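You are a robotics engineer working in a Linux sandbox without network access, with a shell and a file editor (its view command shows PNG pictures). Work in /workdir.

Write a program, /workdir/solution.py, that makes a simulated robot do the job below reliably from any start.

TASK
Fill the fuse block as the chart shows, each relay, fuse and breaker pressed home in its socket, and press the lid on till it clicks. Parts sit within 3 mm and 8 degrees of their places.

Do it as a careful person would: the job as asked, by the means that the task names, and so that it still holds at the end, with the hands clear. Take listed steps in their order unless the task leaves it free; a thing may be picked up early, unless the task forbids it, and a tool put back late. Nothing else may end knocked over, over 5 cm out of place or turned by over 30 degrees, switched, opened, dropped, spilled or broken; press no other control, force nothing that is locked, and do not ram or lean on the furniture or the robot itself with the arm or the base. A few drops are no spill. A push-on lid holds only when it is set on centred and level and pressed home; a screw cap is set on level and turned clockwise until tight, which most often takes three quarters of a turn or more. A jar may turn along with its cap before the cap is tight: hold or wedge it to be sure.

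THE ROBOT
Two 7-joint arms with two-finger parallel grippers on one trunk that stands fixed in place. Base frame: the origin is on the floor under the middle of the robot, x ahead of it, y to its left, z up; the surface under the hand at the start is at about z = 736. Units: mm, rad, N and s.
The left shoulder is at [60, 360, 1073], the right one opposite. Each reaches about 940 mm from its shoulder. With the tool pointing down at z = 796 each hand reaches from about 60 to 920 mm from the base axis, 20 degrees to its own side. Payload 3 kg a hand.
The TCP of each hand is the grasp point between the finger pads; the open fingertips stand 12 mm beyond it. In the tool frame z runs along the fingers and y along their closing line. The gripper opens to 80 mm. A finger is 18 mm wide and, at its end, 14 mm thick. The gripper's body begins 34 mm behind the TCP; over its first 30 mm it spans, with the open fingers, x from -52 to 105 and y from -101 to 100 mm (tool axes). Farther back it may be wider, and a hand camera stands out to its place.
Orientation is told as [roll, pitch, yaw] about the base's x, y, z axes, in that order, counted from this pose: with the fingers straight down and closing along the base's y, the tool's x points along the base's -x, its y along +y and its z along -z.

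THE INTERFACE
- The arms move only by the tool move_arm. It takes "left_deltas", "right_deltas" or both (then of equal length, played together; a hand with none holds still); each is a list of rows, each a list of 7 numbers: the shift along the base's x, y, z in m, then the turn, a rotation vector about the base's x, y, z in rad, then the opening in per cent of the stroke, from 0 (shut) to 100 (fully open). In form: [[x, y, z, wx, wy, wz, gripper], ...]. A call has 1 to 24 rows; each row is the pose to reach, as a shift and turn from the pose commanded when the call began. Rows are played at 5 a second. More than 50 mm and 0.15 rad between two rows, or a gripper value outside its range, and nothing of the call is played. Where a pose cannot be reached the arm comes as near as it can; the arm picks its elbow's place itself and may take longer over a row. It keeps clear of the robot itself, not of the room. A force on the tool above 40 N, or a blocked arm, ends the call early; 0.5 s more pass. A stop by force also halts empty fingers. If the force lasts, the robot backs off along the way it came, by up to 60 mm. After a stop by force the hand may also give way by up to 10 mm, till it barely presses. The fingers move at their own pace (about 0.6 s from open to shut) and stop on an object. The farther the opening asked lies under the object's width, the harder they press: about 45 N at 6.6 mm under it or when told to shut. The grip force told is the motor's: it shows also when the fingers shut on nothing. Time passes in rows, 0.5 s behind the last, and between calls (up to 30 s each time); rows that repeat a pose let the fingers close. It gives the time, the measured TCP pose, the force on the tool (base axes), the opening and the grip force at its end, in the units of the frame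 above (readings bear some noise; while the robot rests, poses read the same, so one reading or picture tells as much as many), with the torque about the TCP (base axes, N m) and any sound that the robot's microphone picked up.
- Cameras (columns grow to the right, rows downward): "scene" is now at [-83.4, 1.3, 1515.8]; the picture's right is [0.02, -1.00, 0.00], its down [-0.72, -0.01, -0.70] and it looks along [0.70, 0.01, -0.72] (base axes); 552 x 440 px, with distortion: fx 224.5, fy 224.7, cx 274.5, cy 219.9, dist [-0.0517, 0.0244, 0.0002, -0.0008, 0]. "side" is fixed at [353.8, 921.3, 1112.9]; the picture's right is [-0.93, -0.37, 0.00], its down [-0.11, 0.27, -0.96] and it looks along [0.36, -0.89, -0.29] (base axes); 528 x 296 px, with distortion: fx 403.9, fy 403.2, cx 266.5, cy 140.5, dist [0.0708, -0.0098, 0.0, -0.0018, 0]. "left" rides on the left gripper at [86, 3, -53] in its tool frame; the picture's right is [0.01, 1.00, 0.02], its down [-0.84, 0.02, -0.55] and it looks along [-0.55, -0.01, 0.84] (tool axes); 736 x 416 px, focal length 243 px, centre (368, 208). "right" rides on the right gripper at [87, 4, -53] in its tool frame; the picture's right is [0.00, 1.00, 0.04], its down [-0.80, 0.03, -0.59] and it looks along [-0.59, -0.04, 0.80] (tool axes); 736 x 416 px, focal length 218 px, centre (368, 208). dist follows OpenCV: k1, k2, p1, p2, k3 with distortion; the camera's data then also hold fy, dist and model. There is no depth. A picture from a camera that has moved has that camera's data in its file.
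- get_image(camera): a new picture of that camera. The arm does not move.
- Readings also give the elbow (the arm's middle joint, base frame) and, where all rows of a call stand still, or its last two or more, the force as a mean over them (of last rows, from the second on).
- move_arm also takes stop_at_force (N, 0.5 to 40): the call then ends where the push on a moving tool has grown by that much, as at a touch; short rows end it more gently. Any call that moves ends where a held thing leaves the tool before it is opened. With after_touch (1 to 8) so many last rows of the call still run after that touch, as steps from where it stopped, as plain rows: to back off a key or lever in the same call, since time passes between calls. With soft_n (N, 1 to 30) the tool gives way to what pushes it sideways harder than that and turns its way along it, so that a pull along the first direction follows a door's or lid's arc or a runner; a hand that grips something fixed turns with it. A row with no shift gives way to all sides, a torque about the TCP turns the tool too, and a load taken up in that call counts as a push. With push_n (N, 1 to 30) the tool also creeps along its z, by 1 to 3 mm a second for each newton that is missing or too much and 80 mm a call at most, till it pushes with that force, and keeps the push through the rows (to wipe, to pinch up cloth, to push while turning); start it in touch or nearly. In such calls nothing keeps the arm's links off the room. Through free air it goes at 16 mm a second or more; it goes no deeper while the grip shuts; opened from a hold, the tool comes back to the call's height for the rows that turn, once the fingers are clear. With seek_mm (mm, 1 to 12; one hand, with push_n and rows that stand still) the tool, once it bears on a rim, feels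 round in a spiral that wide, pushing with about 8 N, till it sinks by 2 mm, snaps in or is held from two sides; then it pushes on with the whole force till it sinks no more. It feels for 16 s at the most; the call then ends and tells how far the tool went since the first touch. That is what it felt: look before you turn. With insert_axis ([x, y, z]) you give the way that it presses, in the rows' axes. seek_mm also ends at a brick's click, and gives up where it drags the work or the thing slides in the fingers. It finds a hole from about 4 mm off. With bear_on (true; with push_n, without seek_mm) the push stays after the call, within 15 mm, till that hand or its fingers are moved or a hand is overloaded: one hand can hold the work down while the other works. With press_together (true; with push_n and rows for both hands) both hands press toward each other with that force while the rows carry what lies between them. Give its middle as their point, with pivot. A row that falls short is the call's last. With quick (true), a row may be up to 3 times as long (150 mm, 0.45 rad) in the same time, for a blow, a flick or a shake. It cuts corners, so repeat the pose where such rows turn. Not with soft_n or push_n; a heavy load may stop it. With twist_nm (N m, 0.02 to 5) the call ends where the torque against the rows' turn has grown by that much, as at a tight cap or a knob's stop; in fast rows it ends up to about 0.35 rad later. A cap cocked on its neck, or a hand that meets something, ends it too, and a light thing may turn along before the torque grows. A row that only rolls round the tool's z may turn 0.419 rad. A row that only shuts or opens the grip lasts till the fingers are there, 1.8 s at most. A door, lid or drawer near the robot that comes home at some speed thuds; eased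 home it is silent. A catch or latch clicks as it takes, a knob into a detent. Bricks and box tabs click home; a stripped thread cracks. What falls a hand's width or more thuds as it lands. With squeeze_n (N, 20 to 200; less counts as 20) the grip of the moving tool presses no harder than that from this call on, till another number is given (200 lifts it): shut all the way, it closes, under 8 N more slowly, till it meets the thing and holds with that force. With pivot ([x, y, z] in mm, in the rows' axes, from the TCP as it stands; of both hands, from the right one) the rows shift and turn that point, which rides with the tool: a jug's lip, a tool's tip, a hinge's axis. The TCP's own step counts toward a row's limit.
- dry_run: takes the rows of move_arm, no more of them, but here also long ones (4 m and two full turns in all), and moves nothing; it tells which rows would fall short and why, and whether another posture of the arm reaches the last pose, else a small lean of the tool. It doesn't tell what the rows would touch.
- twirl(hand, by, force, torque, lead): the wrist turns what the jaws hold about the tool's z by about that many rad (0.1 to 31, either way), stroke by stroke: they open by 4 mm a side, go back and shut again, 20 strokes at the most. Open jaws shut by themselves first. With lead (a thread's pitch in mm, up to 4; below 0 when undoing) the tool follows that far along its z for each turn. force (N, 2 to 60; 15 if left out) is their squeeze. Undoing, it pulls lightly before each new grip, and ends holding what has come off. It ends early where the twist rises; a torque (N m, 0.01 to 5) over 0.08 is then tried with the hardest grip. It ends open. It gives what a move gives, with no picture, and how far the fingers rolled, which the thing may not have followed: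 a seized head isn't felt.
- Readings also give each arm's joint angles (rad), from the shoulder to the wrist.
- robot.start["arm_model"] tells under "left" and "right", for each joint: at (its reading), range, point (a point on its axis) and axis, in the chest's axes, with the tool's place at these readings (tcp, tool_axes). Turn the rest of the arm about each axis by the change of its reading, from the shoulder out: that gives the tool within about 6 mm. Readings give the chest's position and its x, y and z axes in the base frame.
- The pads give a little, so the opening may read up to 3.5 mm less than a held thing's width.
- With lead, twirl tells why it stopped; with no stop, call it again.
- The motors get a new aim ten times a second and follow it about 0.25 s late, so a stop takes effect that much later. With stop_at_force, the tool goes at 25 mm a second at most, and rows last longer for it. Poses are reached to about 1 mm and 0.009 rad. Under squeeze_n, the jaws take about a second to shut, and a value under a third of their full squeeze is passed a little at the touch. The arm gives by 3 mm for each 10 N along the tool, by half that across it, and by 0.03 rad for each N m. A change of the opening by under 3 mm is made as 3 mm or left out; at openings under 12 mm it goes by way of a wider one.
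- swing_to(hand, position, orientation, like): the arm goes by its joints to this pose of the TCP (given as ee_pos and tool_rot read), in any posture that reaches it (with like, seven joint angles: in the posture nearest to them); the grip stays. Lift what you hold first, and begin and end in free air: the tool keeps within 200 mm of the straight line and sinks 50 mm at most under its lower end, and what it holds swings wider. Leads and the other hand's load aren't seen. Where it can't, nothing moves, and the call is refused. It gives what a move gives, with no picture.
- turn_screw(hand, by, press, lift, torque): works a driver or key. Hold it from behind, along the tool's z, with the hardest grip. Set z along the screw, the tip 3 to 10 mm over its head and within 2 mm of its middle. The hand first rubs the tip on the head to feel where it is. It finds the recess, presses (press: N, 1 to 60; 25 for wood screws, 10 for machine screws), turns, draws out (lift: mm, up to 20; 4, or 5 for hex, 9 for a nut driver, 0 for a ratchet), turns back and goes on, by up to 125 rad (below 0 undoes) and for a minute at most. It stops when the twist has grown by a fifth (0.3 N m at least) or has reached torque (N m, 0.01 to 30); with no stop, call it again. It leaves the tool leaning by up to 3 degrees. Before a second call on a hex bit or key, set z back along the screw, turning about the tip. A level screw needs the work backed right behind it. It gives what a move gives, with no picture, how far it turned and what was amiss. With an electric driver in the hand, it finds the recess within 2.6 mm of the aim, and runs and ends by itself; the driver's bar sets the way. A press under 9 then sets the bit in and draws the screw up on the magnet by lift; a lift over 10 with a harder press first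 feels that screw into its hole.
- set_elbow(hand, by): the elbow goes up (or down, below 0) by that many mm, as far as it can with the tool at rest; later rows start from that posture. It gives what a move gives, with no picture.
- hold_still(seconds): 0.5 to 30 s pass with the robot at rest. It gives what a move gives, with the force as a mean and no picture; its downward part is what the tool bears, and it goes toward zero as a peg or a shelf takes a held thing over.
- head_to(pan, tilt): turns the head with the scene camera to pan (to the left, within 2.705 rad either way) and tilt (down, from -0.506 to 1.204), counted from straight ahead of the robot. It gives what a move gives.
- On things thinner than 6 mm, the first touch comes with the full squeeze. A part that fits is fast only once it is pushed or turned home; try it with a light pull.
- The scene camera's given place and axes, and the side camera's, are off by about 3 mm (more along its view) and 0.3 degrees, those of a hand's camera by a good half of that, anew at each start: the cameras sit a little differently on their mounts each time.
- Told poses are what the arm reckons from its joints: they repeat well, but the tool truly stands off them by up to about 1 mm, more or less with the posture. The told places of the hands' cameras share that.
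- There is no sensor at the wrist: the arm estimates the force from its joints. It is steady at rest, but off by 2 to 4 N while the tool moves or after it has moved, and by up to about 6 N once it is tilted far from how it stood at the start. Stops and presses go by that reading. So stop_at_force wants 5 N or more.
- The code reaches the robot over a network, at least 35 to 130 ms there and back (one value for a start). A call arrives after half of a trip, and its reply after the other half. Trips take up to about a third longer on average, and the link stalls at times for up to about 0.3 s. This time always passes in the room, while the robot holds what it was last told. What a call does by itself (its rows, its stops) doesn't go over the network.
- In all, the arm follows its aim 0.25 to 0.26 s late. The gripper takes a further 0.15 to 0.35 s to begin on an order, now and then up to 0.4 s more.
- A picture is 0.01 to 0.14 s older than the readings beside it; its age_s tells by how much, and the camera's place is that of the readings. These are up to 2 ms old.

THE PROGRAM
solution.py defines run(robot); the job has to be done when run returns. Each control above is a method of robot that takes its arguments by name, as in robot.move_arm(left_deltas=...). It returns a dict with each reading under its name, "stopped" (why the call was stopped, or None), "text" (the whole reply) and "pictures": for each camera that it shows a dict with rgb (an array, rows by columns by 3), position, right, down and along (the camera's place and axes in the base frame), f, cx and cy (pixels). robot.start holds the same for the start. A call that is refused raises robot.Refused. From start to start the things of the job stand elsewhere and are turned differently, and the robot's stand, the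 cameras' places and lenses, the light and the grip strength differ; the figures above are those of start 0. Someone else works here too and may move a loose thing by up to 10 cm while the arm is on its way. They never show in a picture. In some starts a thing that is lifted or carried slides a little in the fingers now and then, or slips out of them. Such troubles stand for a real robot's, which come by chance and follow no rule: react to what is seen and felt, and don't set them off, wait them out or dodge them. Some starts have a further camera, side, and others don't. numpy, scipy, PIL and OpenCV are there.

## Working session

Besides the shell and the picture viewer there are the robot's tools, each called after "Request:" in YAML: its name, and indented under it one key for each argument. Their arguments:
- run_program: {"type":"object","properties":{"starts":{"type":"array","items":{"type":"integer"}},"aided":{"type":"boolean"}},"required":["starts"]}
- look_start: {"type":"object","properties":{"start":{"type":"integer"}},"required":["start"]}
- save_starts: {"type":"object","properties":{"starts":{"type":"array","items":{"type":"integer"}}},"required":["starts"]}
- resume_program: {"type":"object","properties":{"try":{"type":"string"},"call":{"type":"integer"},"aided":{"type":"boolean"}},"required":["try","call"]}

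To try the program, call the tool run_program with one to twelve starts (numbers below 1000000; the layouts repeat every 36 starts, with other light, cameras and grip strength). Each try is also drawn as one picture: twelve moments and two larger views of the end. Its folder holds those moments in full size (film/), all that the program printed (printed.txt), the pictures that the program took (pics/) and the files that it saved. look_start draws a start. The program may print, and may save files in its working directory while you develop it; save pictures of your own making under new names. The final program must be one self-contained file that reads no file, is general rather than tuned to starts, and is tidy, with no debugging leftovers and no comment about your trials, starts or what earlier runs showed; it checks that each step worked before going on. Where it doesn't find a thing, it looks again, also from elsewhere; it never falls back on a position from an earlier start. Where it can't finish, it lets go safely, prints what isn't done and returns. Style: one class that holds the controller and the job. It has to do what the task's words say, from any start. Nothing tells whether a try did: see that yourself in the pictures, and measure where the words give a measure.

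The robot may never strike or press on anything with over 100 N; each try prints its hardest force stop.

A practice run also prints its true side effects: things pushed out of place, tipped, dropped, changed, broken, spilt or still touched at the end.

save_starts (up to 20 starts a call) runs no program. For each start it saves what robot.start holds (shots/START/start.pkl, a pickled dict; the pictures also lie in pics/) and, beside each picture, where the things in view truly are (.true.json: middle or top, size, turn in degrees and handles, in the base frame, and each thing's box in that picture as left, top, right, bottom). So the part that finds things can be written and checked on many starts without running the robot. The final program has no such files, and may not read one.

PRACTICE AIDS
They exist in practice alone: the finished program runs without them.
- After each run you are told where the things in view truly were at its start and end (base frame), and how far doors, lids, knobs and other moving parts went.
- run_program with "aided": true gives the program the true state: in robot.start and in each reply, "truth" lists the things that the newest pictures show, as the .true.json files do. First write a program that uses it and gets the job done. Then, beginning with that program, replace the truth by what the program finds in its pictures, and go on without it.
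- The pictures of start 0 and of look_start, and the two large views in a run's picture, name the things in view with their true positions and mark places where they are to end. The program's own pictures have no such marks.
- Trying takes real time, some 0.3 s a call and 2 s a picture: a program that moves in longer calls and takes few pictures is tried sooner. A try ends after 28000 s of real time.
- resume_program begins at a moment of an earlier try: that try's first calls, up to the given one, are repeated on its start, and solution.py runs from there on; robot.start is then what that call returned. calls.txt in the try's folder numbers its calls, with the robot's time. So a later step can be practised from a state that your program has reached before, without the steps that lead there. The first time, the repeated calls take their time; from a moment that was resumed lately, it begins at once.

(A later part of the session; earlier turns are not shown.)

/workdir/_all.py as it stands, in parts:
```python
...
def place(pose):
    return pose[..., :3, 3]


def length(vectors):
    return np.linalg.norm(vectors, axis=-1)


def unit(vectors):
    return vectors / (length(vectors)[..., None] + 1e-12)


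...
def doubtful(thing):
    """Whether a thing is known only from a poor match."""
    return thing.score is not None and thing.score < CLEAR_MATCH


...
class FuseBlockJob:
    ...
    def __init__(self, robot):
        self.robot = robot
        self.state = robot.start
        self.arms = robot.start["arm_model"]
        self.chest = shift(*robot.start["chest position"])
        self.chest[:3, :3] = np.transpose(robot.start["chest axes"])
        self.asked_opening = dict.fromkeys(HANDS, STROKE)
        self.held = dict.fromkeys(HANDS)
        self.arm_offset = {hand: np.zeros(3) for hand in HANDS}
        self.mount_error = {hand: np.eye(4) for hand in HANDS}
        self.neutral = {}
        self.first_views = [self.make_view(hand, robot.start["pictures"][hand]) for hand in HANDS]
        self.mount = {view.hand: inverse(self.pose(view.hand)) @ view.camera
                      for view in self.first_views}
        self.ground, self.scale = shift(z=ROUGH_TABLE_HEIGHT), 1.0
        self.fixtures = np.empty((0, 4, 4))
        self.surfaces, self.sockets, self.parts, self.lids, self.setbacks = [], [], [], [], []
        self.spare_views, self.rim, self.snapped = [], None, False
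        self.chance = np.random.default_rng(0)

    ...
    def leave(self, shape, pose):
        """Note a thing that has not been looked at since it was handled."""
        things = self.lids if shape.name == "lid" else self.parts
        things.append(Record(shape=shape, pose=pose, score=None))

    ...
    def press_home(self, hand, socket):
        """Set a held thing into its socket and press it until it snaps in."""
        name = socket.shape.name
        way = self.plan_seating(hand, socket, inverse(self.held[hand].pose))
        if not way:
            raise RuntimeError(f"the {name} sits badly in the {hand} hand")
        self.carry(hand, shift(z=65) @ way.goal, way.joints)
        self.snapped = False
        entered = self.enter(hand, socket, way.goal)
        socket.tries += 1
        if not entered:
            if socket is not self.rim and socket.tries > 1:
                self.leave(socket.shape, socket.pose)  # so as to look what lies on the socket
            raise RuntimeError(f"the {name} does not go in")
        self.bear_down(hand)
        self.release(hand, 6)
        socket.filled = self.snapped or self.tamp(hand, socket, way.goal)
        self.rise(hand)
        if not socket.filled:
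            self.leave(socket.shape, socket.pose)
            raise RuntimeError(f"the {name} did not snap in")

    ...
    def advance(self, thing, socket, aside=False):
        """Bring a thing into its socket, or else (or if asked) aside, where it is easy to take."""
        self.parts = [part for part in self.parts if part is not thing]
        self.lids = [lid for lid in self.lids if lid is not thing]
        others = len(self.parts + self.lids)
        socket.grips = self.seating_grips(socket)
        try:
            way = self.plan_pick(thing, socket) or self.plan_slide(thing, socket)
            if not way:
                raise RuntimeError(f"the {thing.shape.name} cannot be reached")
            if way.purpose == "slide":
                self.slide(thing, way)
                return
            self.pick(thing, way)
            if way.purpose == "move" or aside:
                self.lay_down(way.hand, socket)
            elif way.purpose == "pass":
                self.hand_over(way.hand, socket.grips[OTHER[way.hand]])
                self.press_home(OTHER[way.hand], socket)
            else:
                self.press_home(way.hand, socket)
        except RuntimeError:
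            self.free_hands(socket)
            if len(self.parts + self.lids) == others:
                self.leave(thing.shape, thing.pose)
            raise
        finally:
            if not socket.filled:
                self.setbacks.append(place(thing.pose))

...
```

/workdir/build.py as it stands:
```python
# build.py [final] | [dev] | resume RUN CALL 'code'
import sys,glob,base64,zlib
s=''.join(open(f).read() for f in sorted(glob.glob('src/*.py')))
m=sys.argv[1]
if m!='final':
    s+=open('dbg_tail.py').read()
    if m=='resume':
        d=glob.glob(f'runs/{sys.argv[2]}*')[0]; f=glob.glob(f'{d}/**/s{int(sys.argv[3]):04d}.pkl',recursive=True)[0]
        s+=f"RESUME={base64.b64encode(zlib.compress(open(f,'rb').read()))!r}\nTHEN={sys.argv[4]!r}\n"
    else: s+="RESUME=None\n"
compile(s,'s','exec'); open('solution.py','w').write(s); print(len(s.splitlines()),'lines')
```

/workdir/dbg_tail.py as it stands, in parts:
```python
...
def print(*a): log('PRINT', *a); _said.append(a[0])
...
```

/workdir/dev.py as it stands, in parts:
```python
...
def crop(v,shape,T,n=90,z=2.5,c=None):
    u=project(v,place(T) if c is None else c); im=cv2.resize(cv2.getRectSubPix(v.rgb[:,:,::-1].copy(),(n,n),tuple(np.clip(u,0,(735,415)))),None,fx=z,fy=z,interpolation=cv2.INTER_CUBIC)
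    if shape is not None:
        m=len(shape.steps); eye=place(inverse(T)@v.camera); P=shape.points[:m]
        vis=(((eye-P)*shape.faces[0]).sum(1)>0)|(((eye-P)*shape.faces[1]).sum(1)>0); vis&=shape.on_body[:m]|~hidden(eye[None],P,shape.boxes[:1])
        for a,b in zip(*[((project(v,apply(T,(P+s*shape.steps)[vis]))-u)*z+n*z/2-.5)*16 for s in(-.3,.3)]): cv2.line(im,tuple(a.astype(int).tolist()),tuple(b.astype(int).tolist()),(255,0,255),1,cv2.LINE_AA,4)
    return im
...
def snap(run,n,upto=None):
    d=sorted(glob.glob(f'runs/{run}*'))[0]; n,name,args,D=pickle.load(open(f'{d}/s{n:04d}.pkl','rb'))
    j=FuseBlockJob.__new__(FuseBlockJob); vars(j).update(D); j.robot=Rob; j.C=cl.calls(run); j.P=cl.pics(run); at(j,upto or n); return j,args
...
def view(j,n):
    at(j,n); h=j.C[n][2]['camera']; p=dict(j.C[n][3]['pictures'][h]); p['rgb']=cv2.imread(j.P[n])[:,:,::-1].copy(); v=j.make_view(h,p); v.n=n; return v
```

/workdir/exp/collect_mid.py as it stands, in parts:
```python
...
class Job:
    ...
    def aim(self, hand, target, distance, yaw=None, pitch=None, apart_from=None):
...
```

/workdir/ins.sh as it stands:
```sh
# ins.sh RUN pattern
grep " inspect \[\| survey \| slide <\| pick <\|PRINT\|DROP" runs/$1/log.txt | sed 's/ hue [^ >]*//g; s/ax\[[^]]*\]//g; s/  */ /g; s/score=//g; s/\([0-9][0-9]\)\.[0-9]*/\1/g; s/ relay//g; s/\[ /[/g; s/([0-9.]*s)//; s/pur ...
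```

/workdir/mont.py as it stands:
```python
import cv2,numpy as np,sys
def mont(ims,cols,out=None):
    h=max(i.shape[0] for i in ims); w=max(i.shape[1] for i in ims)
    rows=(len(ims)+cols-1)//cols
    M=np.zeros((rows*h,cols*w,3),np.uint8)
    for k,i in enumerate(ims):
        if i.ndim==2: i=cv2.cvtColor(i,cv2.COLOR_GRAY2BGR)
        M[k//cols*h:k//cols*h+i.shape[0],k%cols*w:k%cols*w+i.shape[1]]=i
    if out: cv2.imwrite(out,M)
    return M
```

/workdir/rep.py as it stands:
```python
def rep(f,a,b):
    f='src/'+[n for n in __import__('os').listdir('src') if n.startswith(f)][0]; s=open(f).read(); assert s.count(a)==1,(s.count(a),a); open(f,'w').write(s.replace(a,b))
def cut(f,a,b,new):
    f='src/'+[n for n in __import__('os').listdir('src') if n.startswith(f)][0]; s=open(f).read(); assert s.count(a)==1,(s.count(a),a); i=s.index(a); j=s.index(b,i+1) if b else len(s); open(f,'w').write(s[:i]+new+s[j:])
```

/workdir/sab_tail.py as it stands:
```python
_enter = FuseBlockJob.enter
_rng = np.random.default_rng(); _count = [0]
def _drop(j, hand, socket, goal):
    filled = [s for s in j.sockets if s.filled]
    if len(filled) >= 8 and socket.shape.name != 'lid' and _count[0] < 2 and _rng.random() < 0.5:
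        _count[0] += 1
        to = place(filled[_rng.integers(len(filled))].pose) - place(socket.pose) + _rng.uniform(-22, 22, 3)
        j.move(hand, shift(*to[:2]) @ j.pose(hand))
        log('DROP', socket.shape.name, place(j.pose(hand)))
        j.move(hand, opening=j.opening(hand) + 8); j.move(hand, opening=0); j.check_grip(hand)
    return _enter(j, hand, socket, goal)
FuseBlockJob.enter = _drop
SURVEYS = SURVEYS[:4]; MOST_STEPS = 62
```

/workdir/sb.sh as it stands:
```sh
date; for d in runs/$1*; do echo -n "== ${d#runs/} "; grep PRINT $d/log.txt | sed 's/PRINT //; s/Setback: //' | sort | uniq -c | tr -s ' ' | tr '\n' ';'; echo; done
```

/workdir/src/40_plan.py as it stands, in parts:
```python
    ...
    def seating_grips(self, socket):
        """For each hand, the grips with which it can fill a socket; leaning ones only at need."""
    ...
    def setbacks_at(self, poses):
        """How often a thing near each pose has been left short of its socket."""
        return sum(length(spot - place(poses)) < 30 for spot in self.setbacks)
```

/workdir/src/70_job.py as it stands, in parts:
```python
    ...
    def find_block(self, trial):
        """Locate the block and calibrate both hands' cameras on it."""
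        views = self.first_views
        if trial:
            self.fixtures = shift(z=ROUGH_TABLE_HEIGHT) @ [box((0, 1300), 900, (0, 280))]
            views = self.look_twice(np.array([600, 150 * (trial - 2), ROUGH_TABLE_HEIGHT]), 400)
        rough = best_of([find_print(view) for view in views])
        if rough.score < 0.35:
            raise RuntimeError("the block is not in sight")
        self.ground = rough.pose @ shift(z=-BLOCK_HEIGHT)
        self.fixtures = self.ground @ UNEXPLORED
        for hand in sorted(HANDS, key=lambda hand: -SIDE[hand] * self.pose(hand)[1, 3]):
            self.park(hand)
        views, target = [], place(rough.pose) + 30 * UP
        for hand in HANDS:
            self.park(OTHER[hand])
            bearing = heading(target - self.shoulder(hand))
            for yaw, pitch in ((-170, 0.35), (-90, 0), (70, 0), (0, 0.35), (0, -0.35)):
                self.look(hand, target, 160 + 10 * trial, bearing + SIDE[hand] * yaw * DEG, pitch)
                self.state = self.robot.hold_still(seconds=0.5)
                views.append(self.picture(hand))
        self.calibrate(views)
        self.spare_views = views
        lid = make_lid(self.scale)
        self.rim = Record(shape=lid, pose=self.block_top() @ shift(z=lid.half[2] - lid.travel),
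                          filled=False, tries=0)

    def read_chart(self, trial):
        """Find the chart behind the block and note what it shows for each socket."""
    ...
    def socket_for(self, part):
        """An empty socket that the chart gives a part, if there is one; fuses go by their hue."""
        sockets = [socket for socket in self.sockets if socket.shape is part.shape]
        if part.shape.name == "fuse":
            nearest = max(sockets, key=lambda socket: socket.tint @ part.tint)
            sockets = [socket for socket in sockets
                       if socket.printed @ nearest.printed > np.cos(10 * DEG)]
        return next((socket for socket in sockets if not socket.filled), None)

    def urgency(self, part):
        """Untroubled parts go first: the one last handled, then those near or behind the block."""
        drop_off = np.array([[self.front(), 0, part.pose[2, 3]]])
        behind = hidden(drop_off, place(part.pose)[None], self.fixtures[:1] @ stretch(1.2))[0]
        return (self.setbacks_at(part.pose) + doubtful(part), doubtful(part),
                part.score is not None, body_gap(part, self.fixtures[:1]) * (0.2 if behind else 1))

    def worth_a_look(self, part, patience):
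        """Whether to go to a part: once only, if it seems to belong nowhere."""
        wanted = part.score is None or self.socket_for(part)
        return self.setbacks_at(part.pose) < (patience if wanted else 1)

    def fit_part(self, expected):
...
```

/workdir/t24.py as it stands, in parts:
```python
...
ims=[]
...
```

```bash
cd /workdir && python build.py dev; bash sb.sh 030 | cut -c1-420; grep " pick <\| slide <\|PRINT\|DROP\|survey" runs/030_start16/log.txt | sed 's/ hue [^ >]*//g; s/  */ /g; s/score=//; s/play=.*//; s/purpose=//; s/PRINT Setback: /      /; s/\.[0-9]\([] ]\)/\1/g' | cut -c1-150 | awk 'NR>9' | head -100
```

```text
1719 lines
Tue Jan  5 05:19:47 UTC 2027
== 030_start10  1 The block is filled and its lid is on.; 1 the fuse cannot be reached.; 2 the fuse slipped out of the left hand.;
== 030_start14  1 The block is filled and its lid is on.; 3 the fuse slipped out of the left hand.; 1 the left hand did not get hold of the small relay.;
== 030_start16  1 Giving up: not every part could be found and fitted.; 1 Not in place: large relay, small relay, small relay, fuse, breaker, lid; 1 the breaker slipped out of the right hand.; 1 the fuse sits badly in the right hand.; 1 the large relay slipped out of the right hand.; 23 the small relay does not go in.;
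== 030_start19  1 The block is filled and its lid is on.; 2 the breaker slipped out of the right hand.; 1 the fuse slipped out of the left hand.; 3 the fuse slipped out of the right hand.; 2 the large relay slipped out of the left hand.; 2 the left hand did not get hold of the small relay.; 1 the right hand did not get hold of the fuse.; 3 the right hand did not get hold of the small relay.; 2 the small relay slipped
== 030_start21  1 The block is filled and its lid is on.; 2 the fuse slipped out of the left hand.; 1 the left hand did not get hold of the fuse.;
== 030_start22  1 The block is filled and its lid is on.; 2 the fuse slipped out of the left hand.;
== 030_start24  1 The block is filled and its lid is on.; 1 the fuse cannot be reached.; 1 the fuse slipped out of the left hand.; 3 the large relay does not go in.; 1 the large relay slipped out of the right hand.;
 471 #235 pick <small relay [ 461 -125 753. ] ax[-1.0, 0.03, 0] 0.82> <right [ 475 -125 759] z[-0.17, 0.01, -0.98] pass width=23.80 
 534 #270 slide <fuse [859 36 749] ax[-0.48, -0.88, 0.05] 0.87> <left [862 29 769] z[0.41, -0.16, -0] slide[-22 -10 0. ] slide>
 558 #282 pick <large relay [669 317. 759] ax[0.96, 0.29, 0] 0.67> <left [669 317. 759] z[0.0, -0.0, -1] move width=29.20 
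 596 #300 pick <large relay [459 -99 759] ax[0.86, -0.51, 0] 0.69> <right [452 -95 759] z[0.15, -0.09, -0.98] pass width=29.20 
 677 #344 pick <small relay [545 66 753. ] ax[-0.81, 0.59, 0] 0.84> <left [545 66 758] z[0.0, 0.0, -1] move width=23.80 
 707 #362 pick <small relay [ 460 -100 753. ] ax[-1.0, 0.01, 0] 0.88> <right [ 474 -100 759] z[-0.17, 0.0, -0.98] pass width=23.80 
 772 #399 pick <breaker [522 171 750] ax[-0.64, 0.77, -0.02] 0.78> <left [521 173 760] z[0.12, -0.15, -0.98] move width=29.80 
 806 #417 pick <breaker [ 459. -101 750] ax[-1.0, -0.0, -0.02] 0.77> <right [ 469 -101 760. ] z[-0.16, -0.0, -0.99] pass width=29.80 
 864 #450 pick <fuse [483 63 749] ax[-0.65, 0.76, 0.05] 0.85> <left [482 64 759] z[0.08, -0.09, -0.99] move width=30.70 
 891 #467 pick <fuse [460. -0 749] ax[-1.0, 0.02, 0.05] 0.85> <left [469 -0 760] z[-0.22, 0.0, -0.97] pass width=30.70 
      the fuse sits badly in the right hand.
 948 #494 pick <fuse [456. -24 760] ax[-1.0, -0.01, 0] 0.77> <right [466 -24 760] z[-0.17, -0.0, -0.98] pass width=7.90 
 1010 #529 pick <fuse [ 583 -185 749] ax[-0.95, 0.3, 0.05] 0.92> <right [ 592 -188 760] z[-0.21, 0.07, -0.97] pass width=30.70 
 1069 #563 pick <large relay [420 343 759] ax[-0.93, -0.36, 0] 0.72> <left [428 346 759] z[-0.16, -0.06, -0.98] pass width=29.20 
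DROP large relay [647 63 879]
      the large relay slipped out of the right hand.
 1179 #599 slide <breaker [826 99 750] ax[0.08, -1.0, -0.02] 0.68> <left [831 92 771] z[0.25, -0.21, -0.94] slide[-64 135 0. ] slide>
 1210 #611 pick <breaker [764 232 750] ax[0.09, -1.0, -0.02] 0.74> <left [763 243 760. ] z[0.01, -0.16, -0.99] pass width=29.80 
DROP breaker [675 160 880]
      the breaker slipped out of the right hand.
 1324 #647 pick <small relay [386 395 753. ] ax[0.02, -1.0, 0] 0.77> <left [386 409 759] z[0.0, -0.17, -0.98] pass width=23.80 
      the small relay does not go in.
 1428 #704 pick <small relay [466 -49 753. ] ax[-1.0, -0.03, 0] 0.81> <right [480 -48 759] z[-0.17, -0.01, -0.98] pass width=23.80 
      the small relay does not go in.
 1583 #770 pick <small relay [ 480 -149 753. ] ax[-0.98, -0.18, 0] 0.81> <right [ 493 -146 759] z[-0.17, -0.03, -0.98] pass width=23.80 
      the small relay does not go in.
 1685 #828 pick <fuse [ 783 -301 749] ax[0.36, -0.93, 0.05] 0.87> <right [ 784. -302 759] z[-0.04, 0.11, -0.99] move width=30.70 
 1718 #846 pick <fuse [434 99 749] ax[1.0, -0.01, 0.05] 0.87> <left [424 100. 760] z[0.22, -0.0, -0.97] pass width=30.70 
 1783 #881 pick <small relay [547 510 753. ] ax[-0.93, -0.36, 0] 0.82> <left [560 515 759] z[-0.16, -0.06, -0.98] pass width=23.80 
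      the small relay does not go in.
 1889 #939 pick <small relay [432. 74 753. ] ax[-1.0, -0.0, 0] 0.81> <left [445 74 759] z[-0.17, -0.0, -0.98] pass width=23.80 
      the small relay does not go in.
 2060 #1011 slide <fuse [837 26 749] ax[-0.48, -0.88, 0.05] 0.83> <left [840 28 767. ] z[0.32, -0.03, -0.95] slide[ -84 -123 0. ] slide>
 2094 #1024 pick <fuse [752. -98 749] ax[-0.48, -0.88, 0.05] 0.90> <right [752 -97 759. ] z[-0.03, -0.05, -1] move width=30.70 
 2130 #1042 pick <fuse [434 199 749] ax[-0.88, -0.48, 0.05] 0.90> <left [443 203 760] z[-0.2, -0.11, -0.97] pass width=30.70 
 2191 #1077 pick <small relay [ 486 -147 753. ] ax[-0.9, 0.43, 0] 0.81> <right [ 499 -153 759] z[-0.16, 0.07, -0.98] pass width=23.80 
      the small relay does not go in.
 2293 #1135 pick <small relay [ 474. -100 753. ] ax[-1.0, -0.01, 0] 0.82> <right [ 487 -100 759] z[-0.17, -0.0, -0.98] pass width=23.80 
      the small relay does not go in.
 2394 #1193 pick <small relay [482 -76. 753. ] ax[-1.0, -0.02, 0] 0.84> <right [496 -75 759] z[-0.17, -0.0, -0.98] pass width=23.80 
      the small relay does not go in.
 2497 #1251 pick <small relay [ 505. -170 753. ] ax[-0.96, 0.29, 0] 0.79> <right [ 518 -174 759] z[-0.17, 0.05, -0.98] pass width=23.80 
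      the small relay does not go in.
 2593 #1308 pick <small relay [417 250 753. ] ax[1.0, -0.02, 0] 0.81> <left [404 250 759] z[0.17, -0.0, -0.98] pass width=23.80 
      the small relay does not go in.
 2695 #1365 pick <small relay [ 523 -223 753. ] ax[1.0, -0.09, 0] 0.79> <right [ 509 -222 759] z[0.17, -0.01, -0.98] pass width=23.80 
      the small relay does not go in.
 2799 #1423 pick <small relay [ 505 -101 753. ] ax[-1.0, -0.01, 0] 0.79> <right [ 519 -101. 759] z[-0.17, -0.0, -0.98] pass width=23.80 
      the small relay does not go in.
 2900 #1481 pick <small relay [ 490 -199 753. ] ax[-0.94, -0.33, 0] 0.78> <right [ 503 -194 759] z[-0.16, -0.06, -0.98] pass width=23.80 
      the small relay does not go in.
 3000 #1538 pick <small relay [431 72 753. ] ax[-0.96, -0.28, 0] 0.80> <left [444 76 759] z[-0.17, -0.05, -0.98] pass width=23.80 
      the small relay does not go in.
 3100 #1595 pick <small relay [483 -29. 753. ] ax[-1.0, 0.07, 0] 0.80> <right [483 -29. 758] z[0.0, 0.0, -1] move width=23.80 
 3130 #1613 pick <small relay [434 26 753. ] ax[-1.0, -0.0, 0] 0.86> <left [448 26 759] z[-0.17, -0.0, -0.98] pass width=23.80 
      the small relay does not go in.
 3234 #1671 pick <small relay [439 125. 753. ] ax[-0.99, -0.1, 0] 0.85> <right [453 126 759] z[-0.17, -0.02, -0.98] pass width=23.80 
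      the small relay does not go in.
 3335 #1729 pick <small relay [433 127 753. ] ax[-0.85, 0.53, 0] 0.81> <left [445 119 759] z[-0.15, 0.09, -0.98] pass width=23.80 
      the small relay does not go in.
 3433 #1786 pick <small relay [433 -24 753. ] ax[1.0, 0.04, 0] 0.79> <right [419 -24 759] z[0.17, 0.01, -0.98] pass width=23.80 
      the small relay does not go in.
 3535 #1844 pick <small relay [437. -25 753. ] ax[1.0, 0.01, 0] 0.78> <right [423 -25 759] z[0.17, 0.0, -0.98] pass width=23.80 
      the small relay does not go in.
 3637 #1901 pick <small relay [473 25 753. ] ax[-1.0, 0.05, 0] 0.81> <left [473 25 758] z[0.0, 0.0, -1] move width=23.80 
 3666 #1918 pick <small relay [411 174 753. ] ax[-0.87, 0.5, 0] 0.80> <left [423 167 759] z[-0.15, 0.09, -0.98] pass width=23.80 
      the small relay does not go in.
 3773 #1976 pick <small relay [457 97 753. ] ax[-0.99, -0.13, 0] 0.80> <left [457 97 758] z[0.0, 0.0, -1] move width=23.80 
 3802 #1993 pick <small relay [410 99 753. ] ax[-0.85, -0.53, 0] 0.82> <left [421 107 759] z[-0.15, -0.09, -0.98] pass width=23.80 
      the small relay does not go in.
 3905 #2051 pick <small relay [408 97. 753. ] ax[-1.0, -0.05, 0] 0.82> <left [422 97 759] z[-0.17, -0.01, -0.98] pass width=23.80 
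      the small relay does not go in.
 4011 #2109 pick <small relay [468. 157. 753.] ax[-0.83, -0.56, 0] 0.77> <left [479 164 759] z[-0.14, -0.1, -0.98] pass width=23.80 
      the small relay does not go in.
 4114 #2167 pick <small relay [432 199 753. ] ax[-1.0, 0.0, 0] 0.81> <left [432 199 758] z[0.0, 0.0, -1] move width=23.80 
PRINT Giving up: not every part could be found and fitted.
PRINT Not in place: large relay, small relay, small relay, fuse, breaker, lid
```

```bash
cd /workdir && grep " inspect \[6[3-9]" runs/030_start16/log.txt | sed 's/ hue [^ >]*//g; s/  */ /g; s/score=//g; s/\.[0-9]\([] ]\)/\1/g' | cut -c1-230 | sed -n 1,14p; cat > t41.py <<'E'
from dev import *
run='030_start16'; ims=[]
S=sorted(glob.glob(f'runs/{run}/s*.pkl')); j,_=snap(run,int(S[-1][-8:-4]))
for c in ((655,102,804),(684,157,805),(673,244,749)):
    c=np.array(c,float); best=[]
    for n in sorted(j.P):
        if n<640 and c[2]>760: continue
        p=j.C[n][3]['pictures'][j.C[n][2]['camera']]; d=c-p['position']
        if unit(d)@p['along']>0.7 and unit(d)@p['down']<0.12 and length(d)>110: best.append((length(d)/unit(d)[2]**2,n,unit(d)))
    best.sort(key=lambda b:b[0]); sel=[]
    for b in best:
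        if all(length(b[2]-s[2])>0.25 for s in sel): sel.append(b)
    row=[crop(view(j,b[1]),None,None,150,2,c) for b in sel[:4]]; print([b[1] for b in sel[:4]]); row+=[0*row[0]]*(4-len(row)); ims.append(np.hstack(row))
cv2.imwrite('v/a.png',np.vstack(ims))
E
python t41.py
```

```text
 114 #69 inspect [661 238 752] 155 50 -> [<fuse [661 239 749] ax[-0.99, -0.16, 0.05] 0.64>] (4.2s)
 549 #276 inspect [670. 317 759] 155 50 -> [<large relay [669 317. 759] ax[0.96, 0.29, 0] 0.67>] (6.3s)
 1117 #586 inspect [648 63 807] 155 50 -> [<breaker [624 60 828] ax[0.15, 0.03, 0.99] 0.35>] (18.4s)
 1124 #591 inspect [648 63 807] 260 170 -> [<fuse [730 142 813] ax[-0.21, -0.37, 0] 0.36>, <fuse [674 218 770] ax[0.0, 0.0, 1] 0.46>, <fuse [666 241 749] ax[-0.96, -0.26, 0.05] 0.86> +1] (32.7s)
 1257 #634 inspect [675 160 807] 155 50 -> [<breaker [688 150 804] ax[0.55, -0.83, 0.01] 0.35>] (21.1s)
 1266 #639 inspect [675 160 807] 260 170 -> [<fuse [726 192 825] ax[0.11, -0.3, 0.95] 0.32>, <fuse [666 241 749] ax[-0.96, -0.27, 0.05] 0.80>] (37.7s)
 1520 #757 inspect [644 123 802] 155 50 -> [<large relay [657 106 802] ax[0.27, 0.96, -0.02] 0.33>] (17.1s)
 1525 #761 inspect [644 123 802] 260 170 -> [<breaker [623 67 836] ax[-0.02, -0.31, -0.95] 0.39>, <fuse [674 222 770] ax[0.0, 0.0, 1] 0.50>, <fuse [702 225 756] ax[0.0, 0.0, -1] 0.32> +1] (46.6s)
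 1986 #992 inspect [644 123 802] 170 50 -> [] (16.2s)
 1994 #997 inspect [644 123 802] 260 170 -> [<fuse [733 128 811] ax[-0.1, -0.67, 0.74] 0.30>, <fuse [666 241 749] ax[-0.97, -0.25, 0.05] 0.61>, <small relay [614 299 772. ] ax[0.22, -0.98, 0] 0.34>] (35.5s)
[759, 997, 761]
[761, 759, 641, 643]
[105, 85, 83, 761]
```

View /workdir/v/a.png

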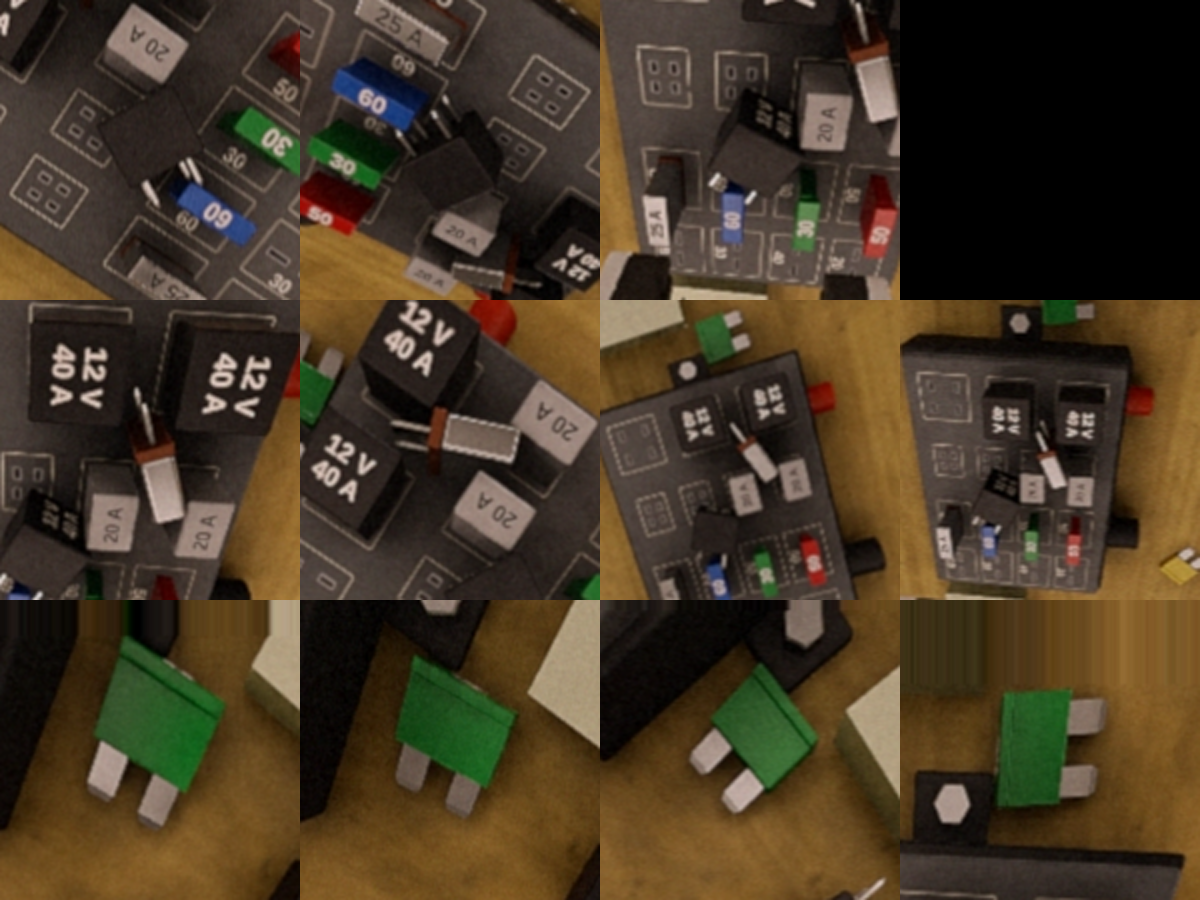

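```bash
cd /workdir && sed -n '1,60p' runs/030_start16/log.txt | grep " pick <\| slide <\|PRINT\|inspect \|#.* move_arm\|push" | sed 's/ hue [^ >]*//g; s/  */ /g; s/score=//g; s/play=.*//; s/purpose=//' | cut -c1-200 | head -16; echo; grep -B3 "PRINT.*get hold" runs/030_start19/log.txt | grep -c . ; grep " pick <\| slide <\|PRINT\|DROP\|take .*False\|move_arm.*asked" runs/030_start19/log.txt | grep -B2 "get hold" | sed 's/ hue [^ >]*//g; s/  */ /g; s/score=//; s/purpose=//; s/PRINT Setback: /      /; s/\.[0-9]\([] ]\)/\1/g' | cut -c1-170
```

```text
 114 #69 inspect [661.5 238.8 752.9] 155 50 -> [<fuse [661.6 239.2 749.2] ax[-0.99, -0.16, 0.05] 0.64>] (4.2s)
 153 #74 slide <fuse [661.6 239.2 749.2] ax[-0.99, -0.16, 0.05] 0.64> <left [661.7 238.4 765.2] z[0.0, -0.01, -1.0] slide[45.2 66. 0. ] slide>
 #77 push left 6 -> False [660.6 238.5 771.3]
 174 #81 inspect [706.6 304.7 749.2] 155 50 -> [<large relay [676.9 320.8 759.8] ax[0.96, 0.28, 0.0] 0.34>] (1.8s)
 177 #85 inspect [706.6 304.7 749.2] 260 170 -> [<large relay [670. 317.1 759.8] ax[0.96, 0.27, 0.0] 0.61>, <fuse [666.2 241.4 749.2] ax[-0.96, -0.27, 0.05] 0.79>, <fuse [676.2 221. 750.1] ax[0.01, -0
 182 #89 inspect [809.2 166.4 759.8] 155 50 -> [<large relay [809.6 165.5 759.8] ax[0.32, -0.95, 0.0] 0.75>, <breaker [826. 112.6 750.8] ax[0.01, 1.0, -0.02] 0.39>] (2.2s)
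 195 #93 slide <large relay [809.6 165.5 759.8] ax[0.32, -0.95, 0.0] 0.75> <left [810.2 166.2 786.5] z[0.01, 0.02, -1.0] slide[-64.8 135.3 0. ] slide>
 #96 push left 6 -> False [809.8 166.4 785.9]
 221 #101 inspect [745.4 302.3 759.8] 155 50 -> [<large relay [744.3 303. 759.8] ax[0.31, -0.95, 0.0] 0.70>] (1.3s)
 224 #105 pick <large relay [744.3 303. 759.8] ax[0.31, -0.95, 0.0] 0.70> <left [744.3 303. 759.8] z[-0.0, -0.0, -1.0] move width=29.20 

29
 370 #196 pick <fuse [386 -23 745] ax[1.0, 0.03, 0.05] 0.91> <right [378 -23 756] z[0.22, 0.01, -0.97] pass width=26.80 play=13>
 377 #199 take right <> [386 -23 745] 26.80 -> False 0 (0.0s)
      the right hand did not get hold of the fuse.
--
 828 #441 pick <small relay [449 54 748] ax[0.82, 0.57, 0] 0.62> <left [439 47 756] z[0.14, 0.1, -0.98] pass width=20.80 play=13>
 #444 move_arm {'stopped': ' 13 (left hand): the force on the tool changed by as much as was asked'}
      the left hand did not get hold of the small relay.
--
 936 #497 pick <small relay [449 54 748] ax[0.82, 0.57, 0] 0.71> <left [439 47 756] z[0.14, 0.1, -0.98] pass width=20.80 play=13>
 #500 move_arm {'stopped': ' 13 (left hand): the force on the tool changed by as much as was asked'}
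      the left hand did not get hold of the small relay.
--
      the fuse slipped out of the right hand.
 1395 #706 pick <small relay [623 -61 789] ax[-0.01, -0.03, -1] 0.54> <right [616 -61 797] z[0.63, 0.05, -0.77] move width=20.80 play=13>
      the right hand did not get hold of the small relay.
--
 1730 #884 pick <small relay [ 633 -163 753] ax[-0.0, -0.0, -1] 0.65> <right [ 639 -165 755] z[0.0, -0.0, -1] move width=20.80 play=13>
 1742 #887 take right <> [ 633 -163 753] 20.80 -> False 32 (0.0s)
      the right hand did not get hold of the small relay.
 1754 #899 pick <small relay [ 631 -170 753] ax[-0.0, -0.0, -1] 0.70> <right [ 638. -172 755] z[0.0, -0.0, -1] move width=20.80 play=13>
 1766 #902 take right <> [ 631 -170 753] 20.80 -> False 10 (0.0s)
      the right hand did not get hold of the small relay.
```

```bash
cd /workdir && cat > e17.py <<'E'
from rep import *
rep('60','''            if not socket.filled:
                self.setbacks.append(place(thing.pose))
''','''            if not socket.filled:
                self.setbacks.append(place(thing.pose))
''')
rep('60','''        socket.grips = self.seating_grips(socket)
''','''        self.aim, socket.grips = socket, self.seating_grips(socket)
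''')
rep('30','Record(shape=shape, pose=pose, score=None)','Record(shape=shape, pose=pose, score=None, tint=self.aim.tint)')
rep('25','self.spare_views, self.rim, self.snapped = [], None, False','self.rim = None  # the lid\'s seat\n        self.aim = None  # the socket or seat that is being filled\n        self.spare_views, self.snapped = [], False')
rep('70','''                          filled=False, tries=0)

    def read''','''                          tint=None, filled=False, tries=0)

    def read''')
rep('70','''        return next((socket for socket in sockets if not socket.filled), None)
''','''        empty = [socket for socket in sockets if not socket.filled]
        return min(empty, key=lambda socket: socket.tries, default=None)

    def troubles(self, part):
        """How often things have gone wrong at a part's place and at its socket."""
        socket = self.socket_for(part)
        return self.setbacks_at(part.pose) + (socket.tries if socket else 0)
''')
rep('70','''        return (self.setbacks_at(part.pose) + doubtful(part), doubtful(part),
                part.score is not None, body_gap''','''        return (self.troubles(part) + doubtful(part), doubtful(part), part.score is not None,
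                body_gap''')
rep('70','''        wanted = part.score is None or self.socket_for(part)
        return self.setbacks_at(part.pose) < (patience if wanted else 1)
''','''        return self.troubles(part) < (patience if self.socket_for(part) else 1)
''')
E
python e17.py; sed -n '/def socket_for/,/def fit_lid/p' src/70_job.py; awk 'length>100{print FILENAME": "FNR": "length}' src/*.py
```

```text
    def socket_for(self, part):
        """An empty socket that the chart gives a part, if there is one; fuses go by their hue."""
        sockets = [socket for socket in self.sockets if socket.shape is part.shape]
        if part.shape.name == "fuse":
            nearest = max(sockets, key=lambda socket: socket.tint @ part.tint)
            sockets = [socket for socket in sockets
                       if socket.printed @ nearest.printed > np.cos(10 * DEG)]
        empty = [socket for socket in sockets if not socket.filled]
        return min(empty, key=lambda socket: socket.tries, default=None)

    def troubles(self, part):
        """How often things have gone wrong at a part's place and at its socket."""
        socket = self.socket_for(part)
        return self.setbacks_at(part.pose) + (socket.tries if socket else 0)

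    def urgency(self, part):
        """Untroubled parts go first: the one last handled, then those near or behind the block."""
        drop_off = np.array([[self.front(), 0, part.pose[2, 3]]])
        behind = hidden(drop_off, place(part.pose)[None], self.fixtures[:1] @ stretch(1.2))[0]
        return (self.troubles(part) + doubtful(part), doubtful(part), part.score is not None,
                body_gap(part, self.fixtures[:1]) * (0.2 if behind else 1))

    def worth_a_look(self, part, patience):
        """Whether to go to a part: once only, if it seems to belong nowhere."""
        return self.troubles(part) < (patience if self.socket_for(part) else 1)

    def fit_part(self, expected):
        """Look at a part and take it a step farther, or look around for it if it is gone."""
        spot, troubles = place(expected.pose), self.setbacks_at(expected.pose)
        stuck = troubles > 0 and troubles % 2 == 0 and not doubtful(expected)
        to_lid = body_gap(expected, boxes_of(self.lids))
        if troubles and to_lid < 200 and self.inspect_lid() and stuck and to_lid < 110:
            self.advance(self.lids[0], self.rim, aside=True)
        elif stuck:
            self.unseat_beside(expected)
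        found = self.inspect(spot, 155 + 15 * (troubles % 3), 50)
        sure = [part for part in found
                if part.score > CLEAR_MATCH - 0.035 * troubles and self.socket_for(part)]
        if any(part.shape is expected.shape for part in sure):
            self.advance(sure[0], self.socket_for(sure[0]))
            return
        self.setbacks.append(spot)
        if not doubtful(expected):
            self.inspect(spot, 260, 170)

    def unseat_beside(self, part):
        """Lay aside a seated part that hems in a loose one, if there is any."""
        for socket in self.chance.permutation(self.sockets):
            if socket.filled and body_gap(part, boxes_of([socket])) < 6:
                socket.filled = False
                if self.plan_pick(socket, socket):
                    self.advance(socket, socket, aside=True)
                    return
                socket.filled = True

    def uncover(self):
        """Move the lid aside, in case it hides a part."""
        if self.lids and self.inspect_lid():
            self.advance(self.lids[0], self.rim, aside=True)

    def fill_sockets(self):
        """Fit part after part; look everything over again when only troublesome ones are left."""
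        surveys = 0
        for _ in range(MOST_STEPS):
            if not self.empty_sockets():
                return
            parts = [part for part in self.parts if self.worth_a_look(part, 3 * surveys)]
            if parts:
                self.attempt(self.fit_part, min(parts, key=self.urgency))
            elif surveys < len(SURVEYS):
                if surveys == len(SURVEYS) - 2:
                    self.attempt(self.uncover)
                self.attempt(self.survey, *SURVEYS[surveys])
                surveys += 1
        raise RuntimeError("not every part could be found and fitted")

    def fit_lid(self, trial):
```

```bash
cd /workdir && sed -i 's/MOST_STEPS = 62/MOST_STEPS = 75/' sab_tail.py; python build.py dev && timeout 500 python smoke.py 020_start6 250 | tail -1; grep "Traceback\|Error" /tmp/smoke/log.txt | cut -c1-100; cat sab_tail.py >> solution.py; sed -n '80,120p' dbg_tail.py | cut -c1-260
```

```text
1726 lines
3 setbacks; Not in place:
            h = j.held[a[0]]; log('         in hand', _brief(h), _true(j, h.shape, j.pose(a[0]) @ h.pose)); _save(j, 'g', a[1], h.shape, j.pose(a[0]) @ h.pose)
        if name == 'survey':
            for p in j.lids + j.parts: log('         ', _brief(p))
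        if name == 'calibrate': log('         ground', place(j.ground), heading(j.ground[:, 0]) / DEG, j.scale, j.arm_offset, j.neutral)
        if name == 'read_chart': log('         ', [(s.shape.name[0], round(heading(s.tint) / DEG), round(float(length(s.tint)), 2)) for s in j.sockets[7:]])
        return r
    setattr(FuseBlockJob, name, g)
OPEN = ('pick', 'hand_over', 'press_home', 'lay_down', 'slide', 'survey', 'attempt', 'find_block', 'advance', 'enter')
SNAP = ('survey',)
for _n in OPEN + ('calibrate', 'read_chart', 'find_holder', 'find_lid', 'inspect', 'inspect_lid', 'take', 'bear_down', 'tamp'):
    if hasattr(FuseBlockJob, _n): _wrap(_n)
_mv = FuseBlockJob.make_view
def _make_view(j, hand, picture):
    v = _mv(j, hand, picture); v.n = picture.get('n', 0); j._views = getattr(j, '_views', [])[-1:] + [v]; return v
FuseBlockJob.make_view = _make_view
_print = print
_said = []
def print(*a): log('PRINT', *a); _said.append(a[0])
def run(robot):
    try:
        if RESUME:
            n, name, args, d = pickle.loads(zlib.decompress(base64.b64decode(RESUME)))
            j = FuseBlockJob.__new__(FuseBlockJob); vars(j).update(d); j.robot = _Rec(robot, n); j.state = robot.start
            if 'left_ee_pos' not in j.state: j.state = j.robot.hold_still(seconds=0.5)
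            exec(THEN, globals(), dict(j=j, args=args))
        else:
            j = FuseBlockJob(_Rec(robot)); j.run()
        log('END', j.state['t']); _print(len(_said) - 1, 'setbacks;', *_said[-1:])
    except Exception:
        log(traceback.format_exc()); _print(len(_said), traceback.format_exc()[-100:])
```

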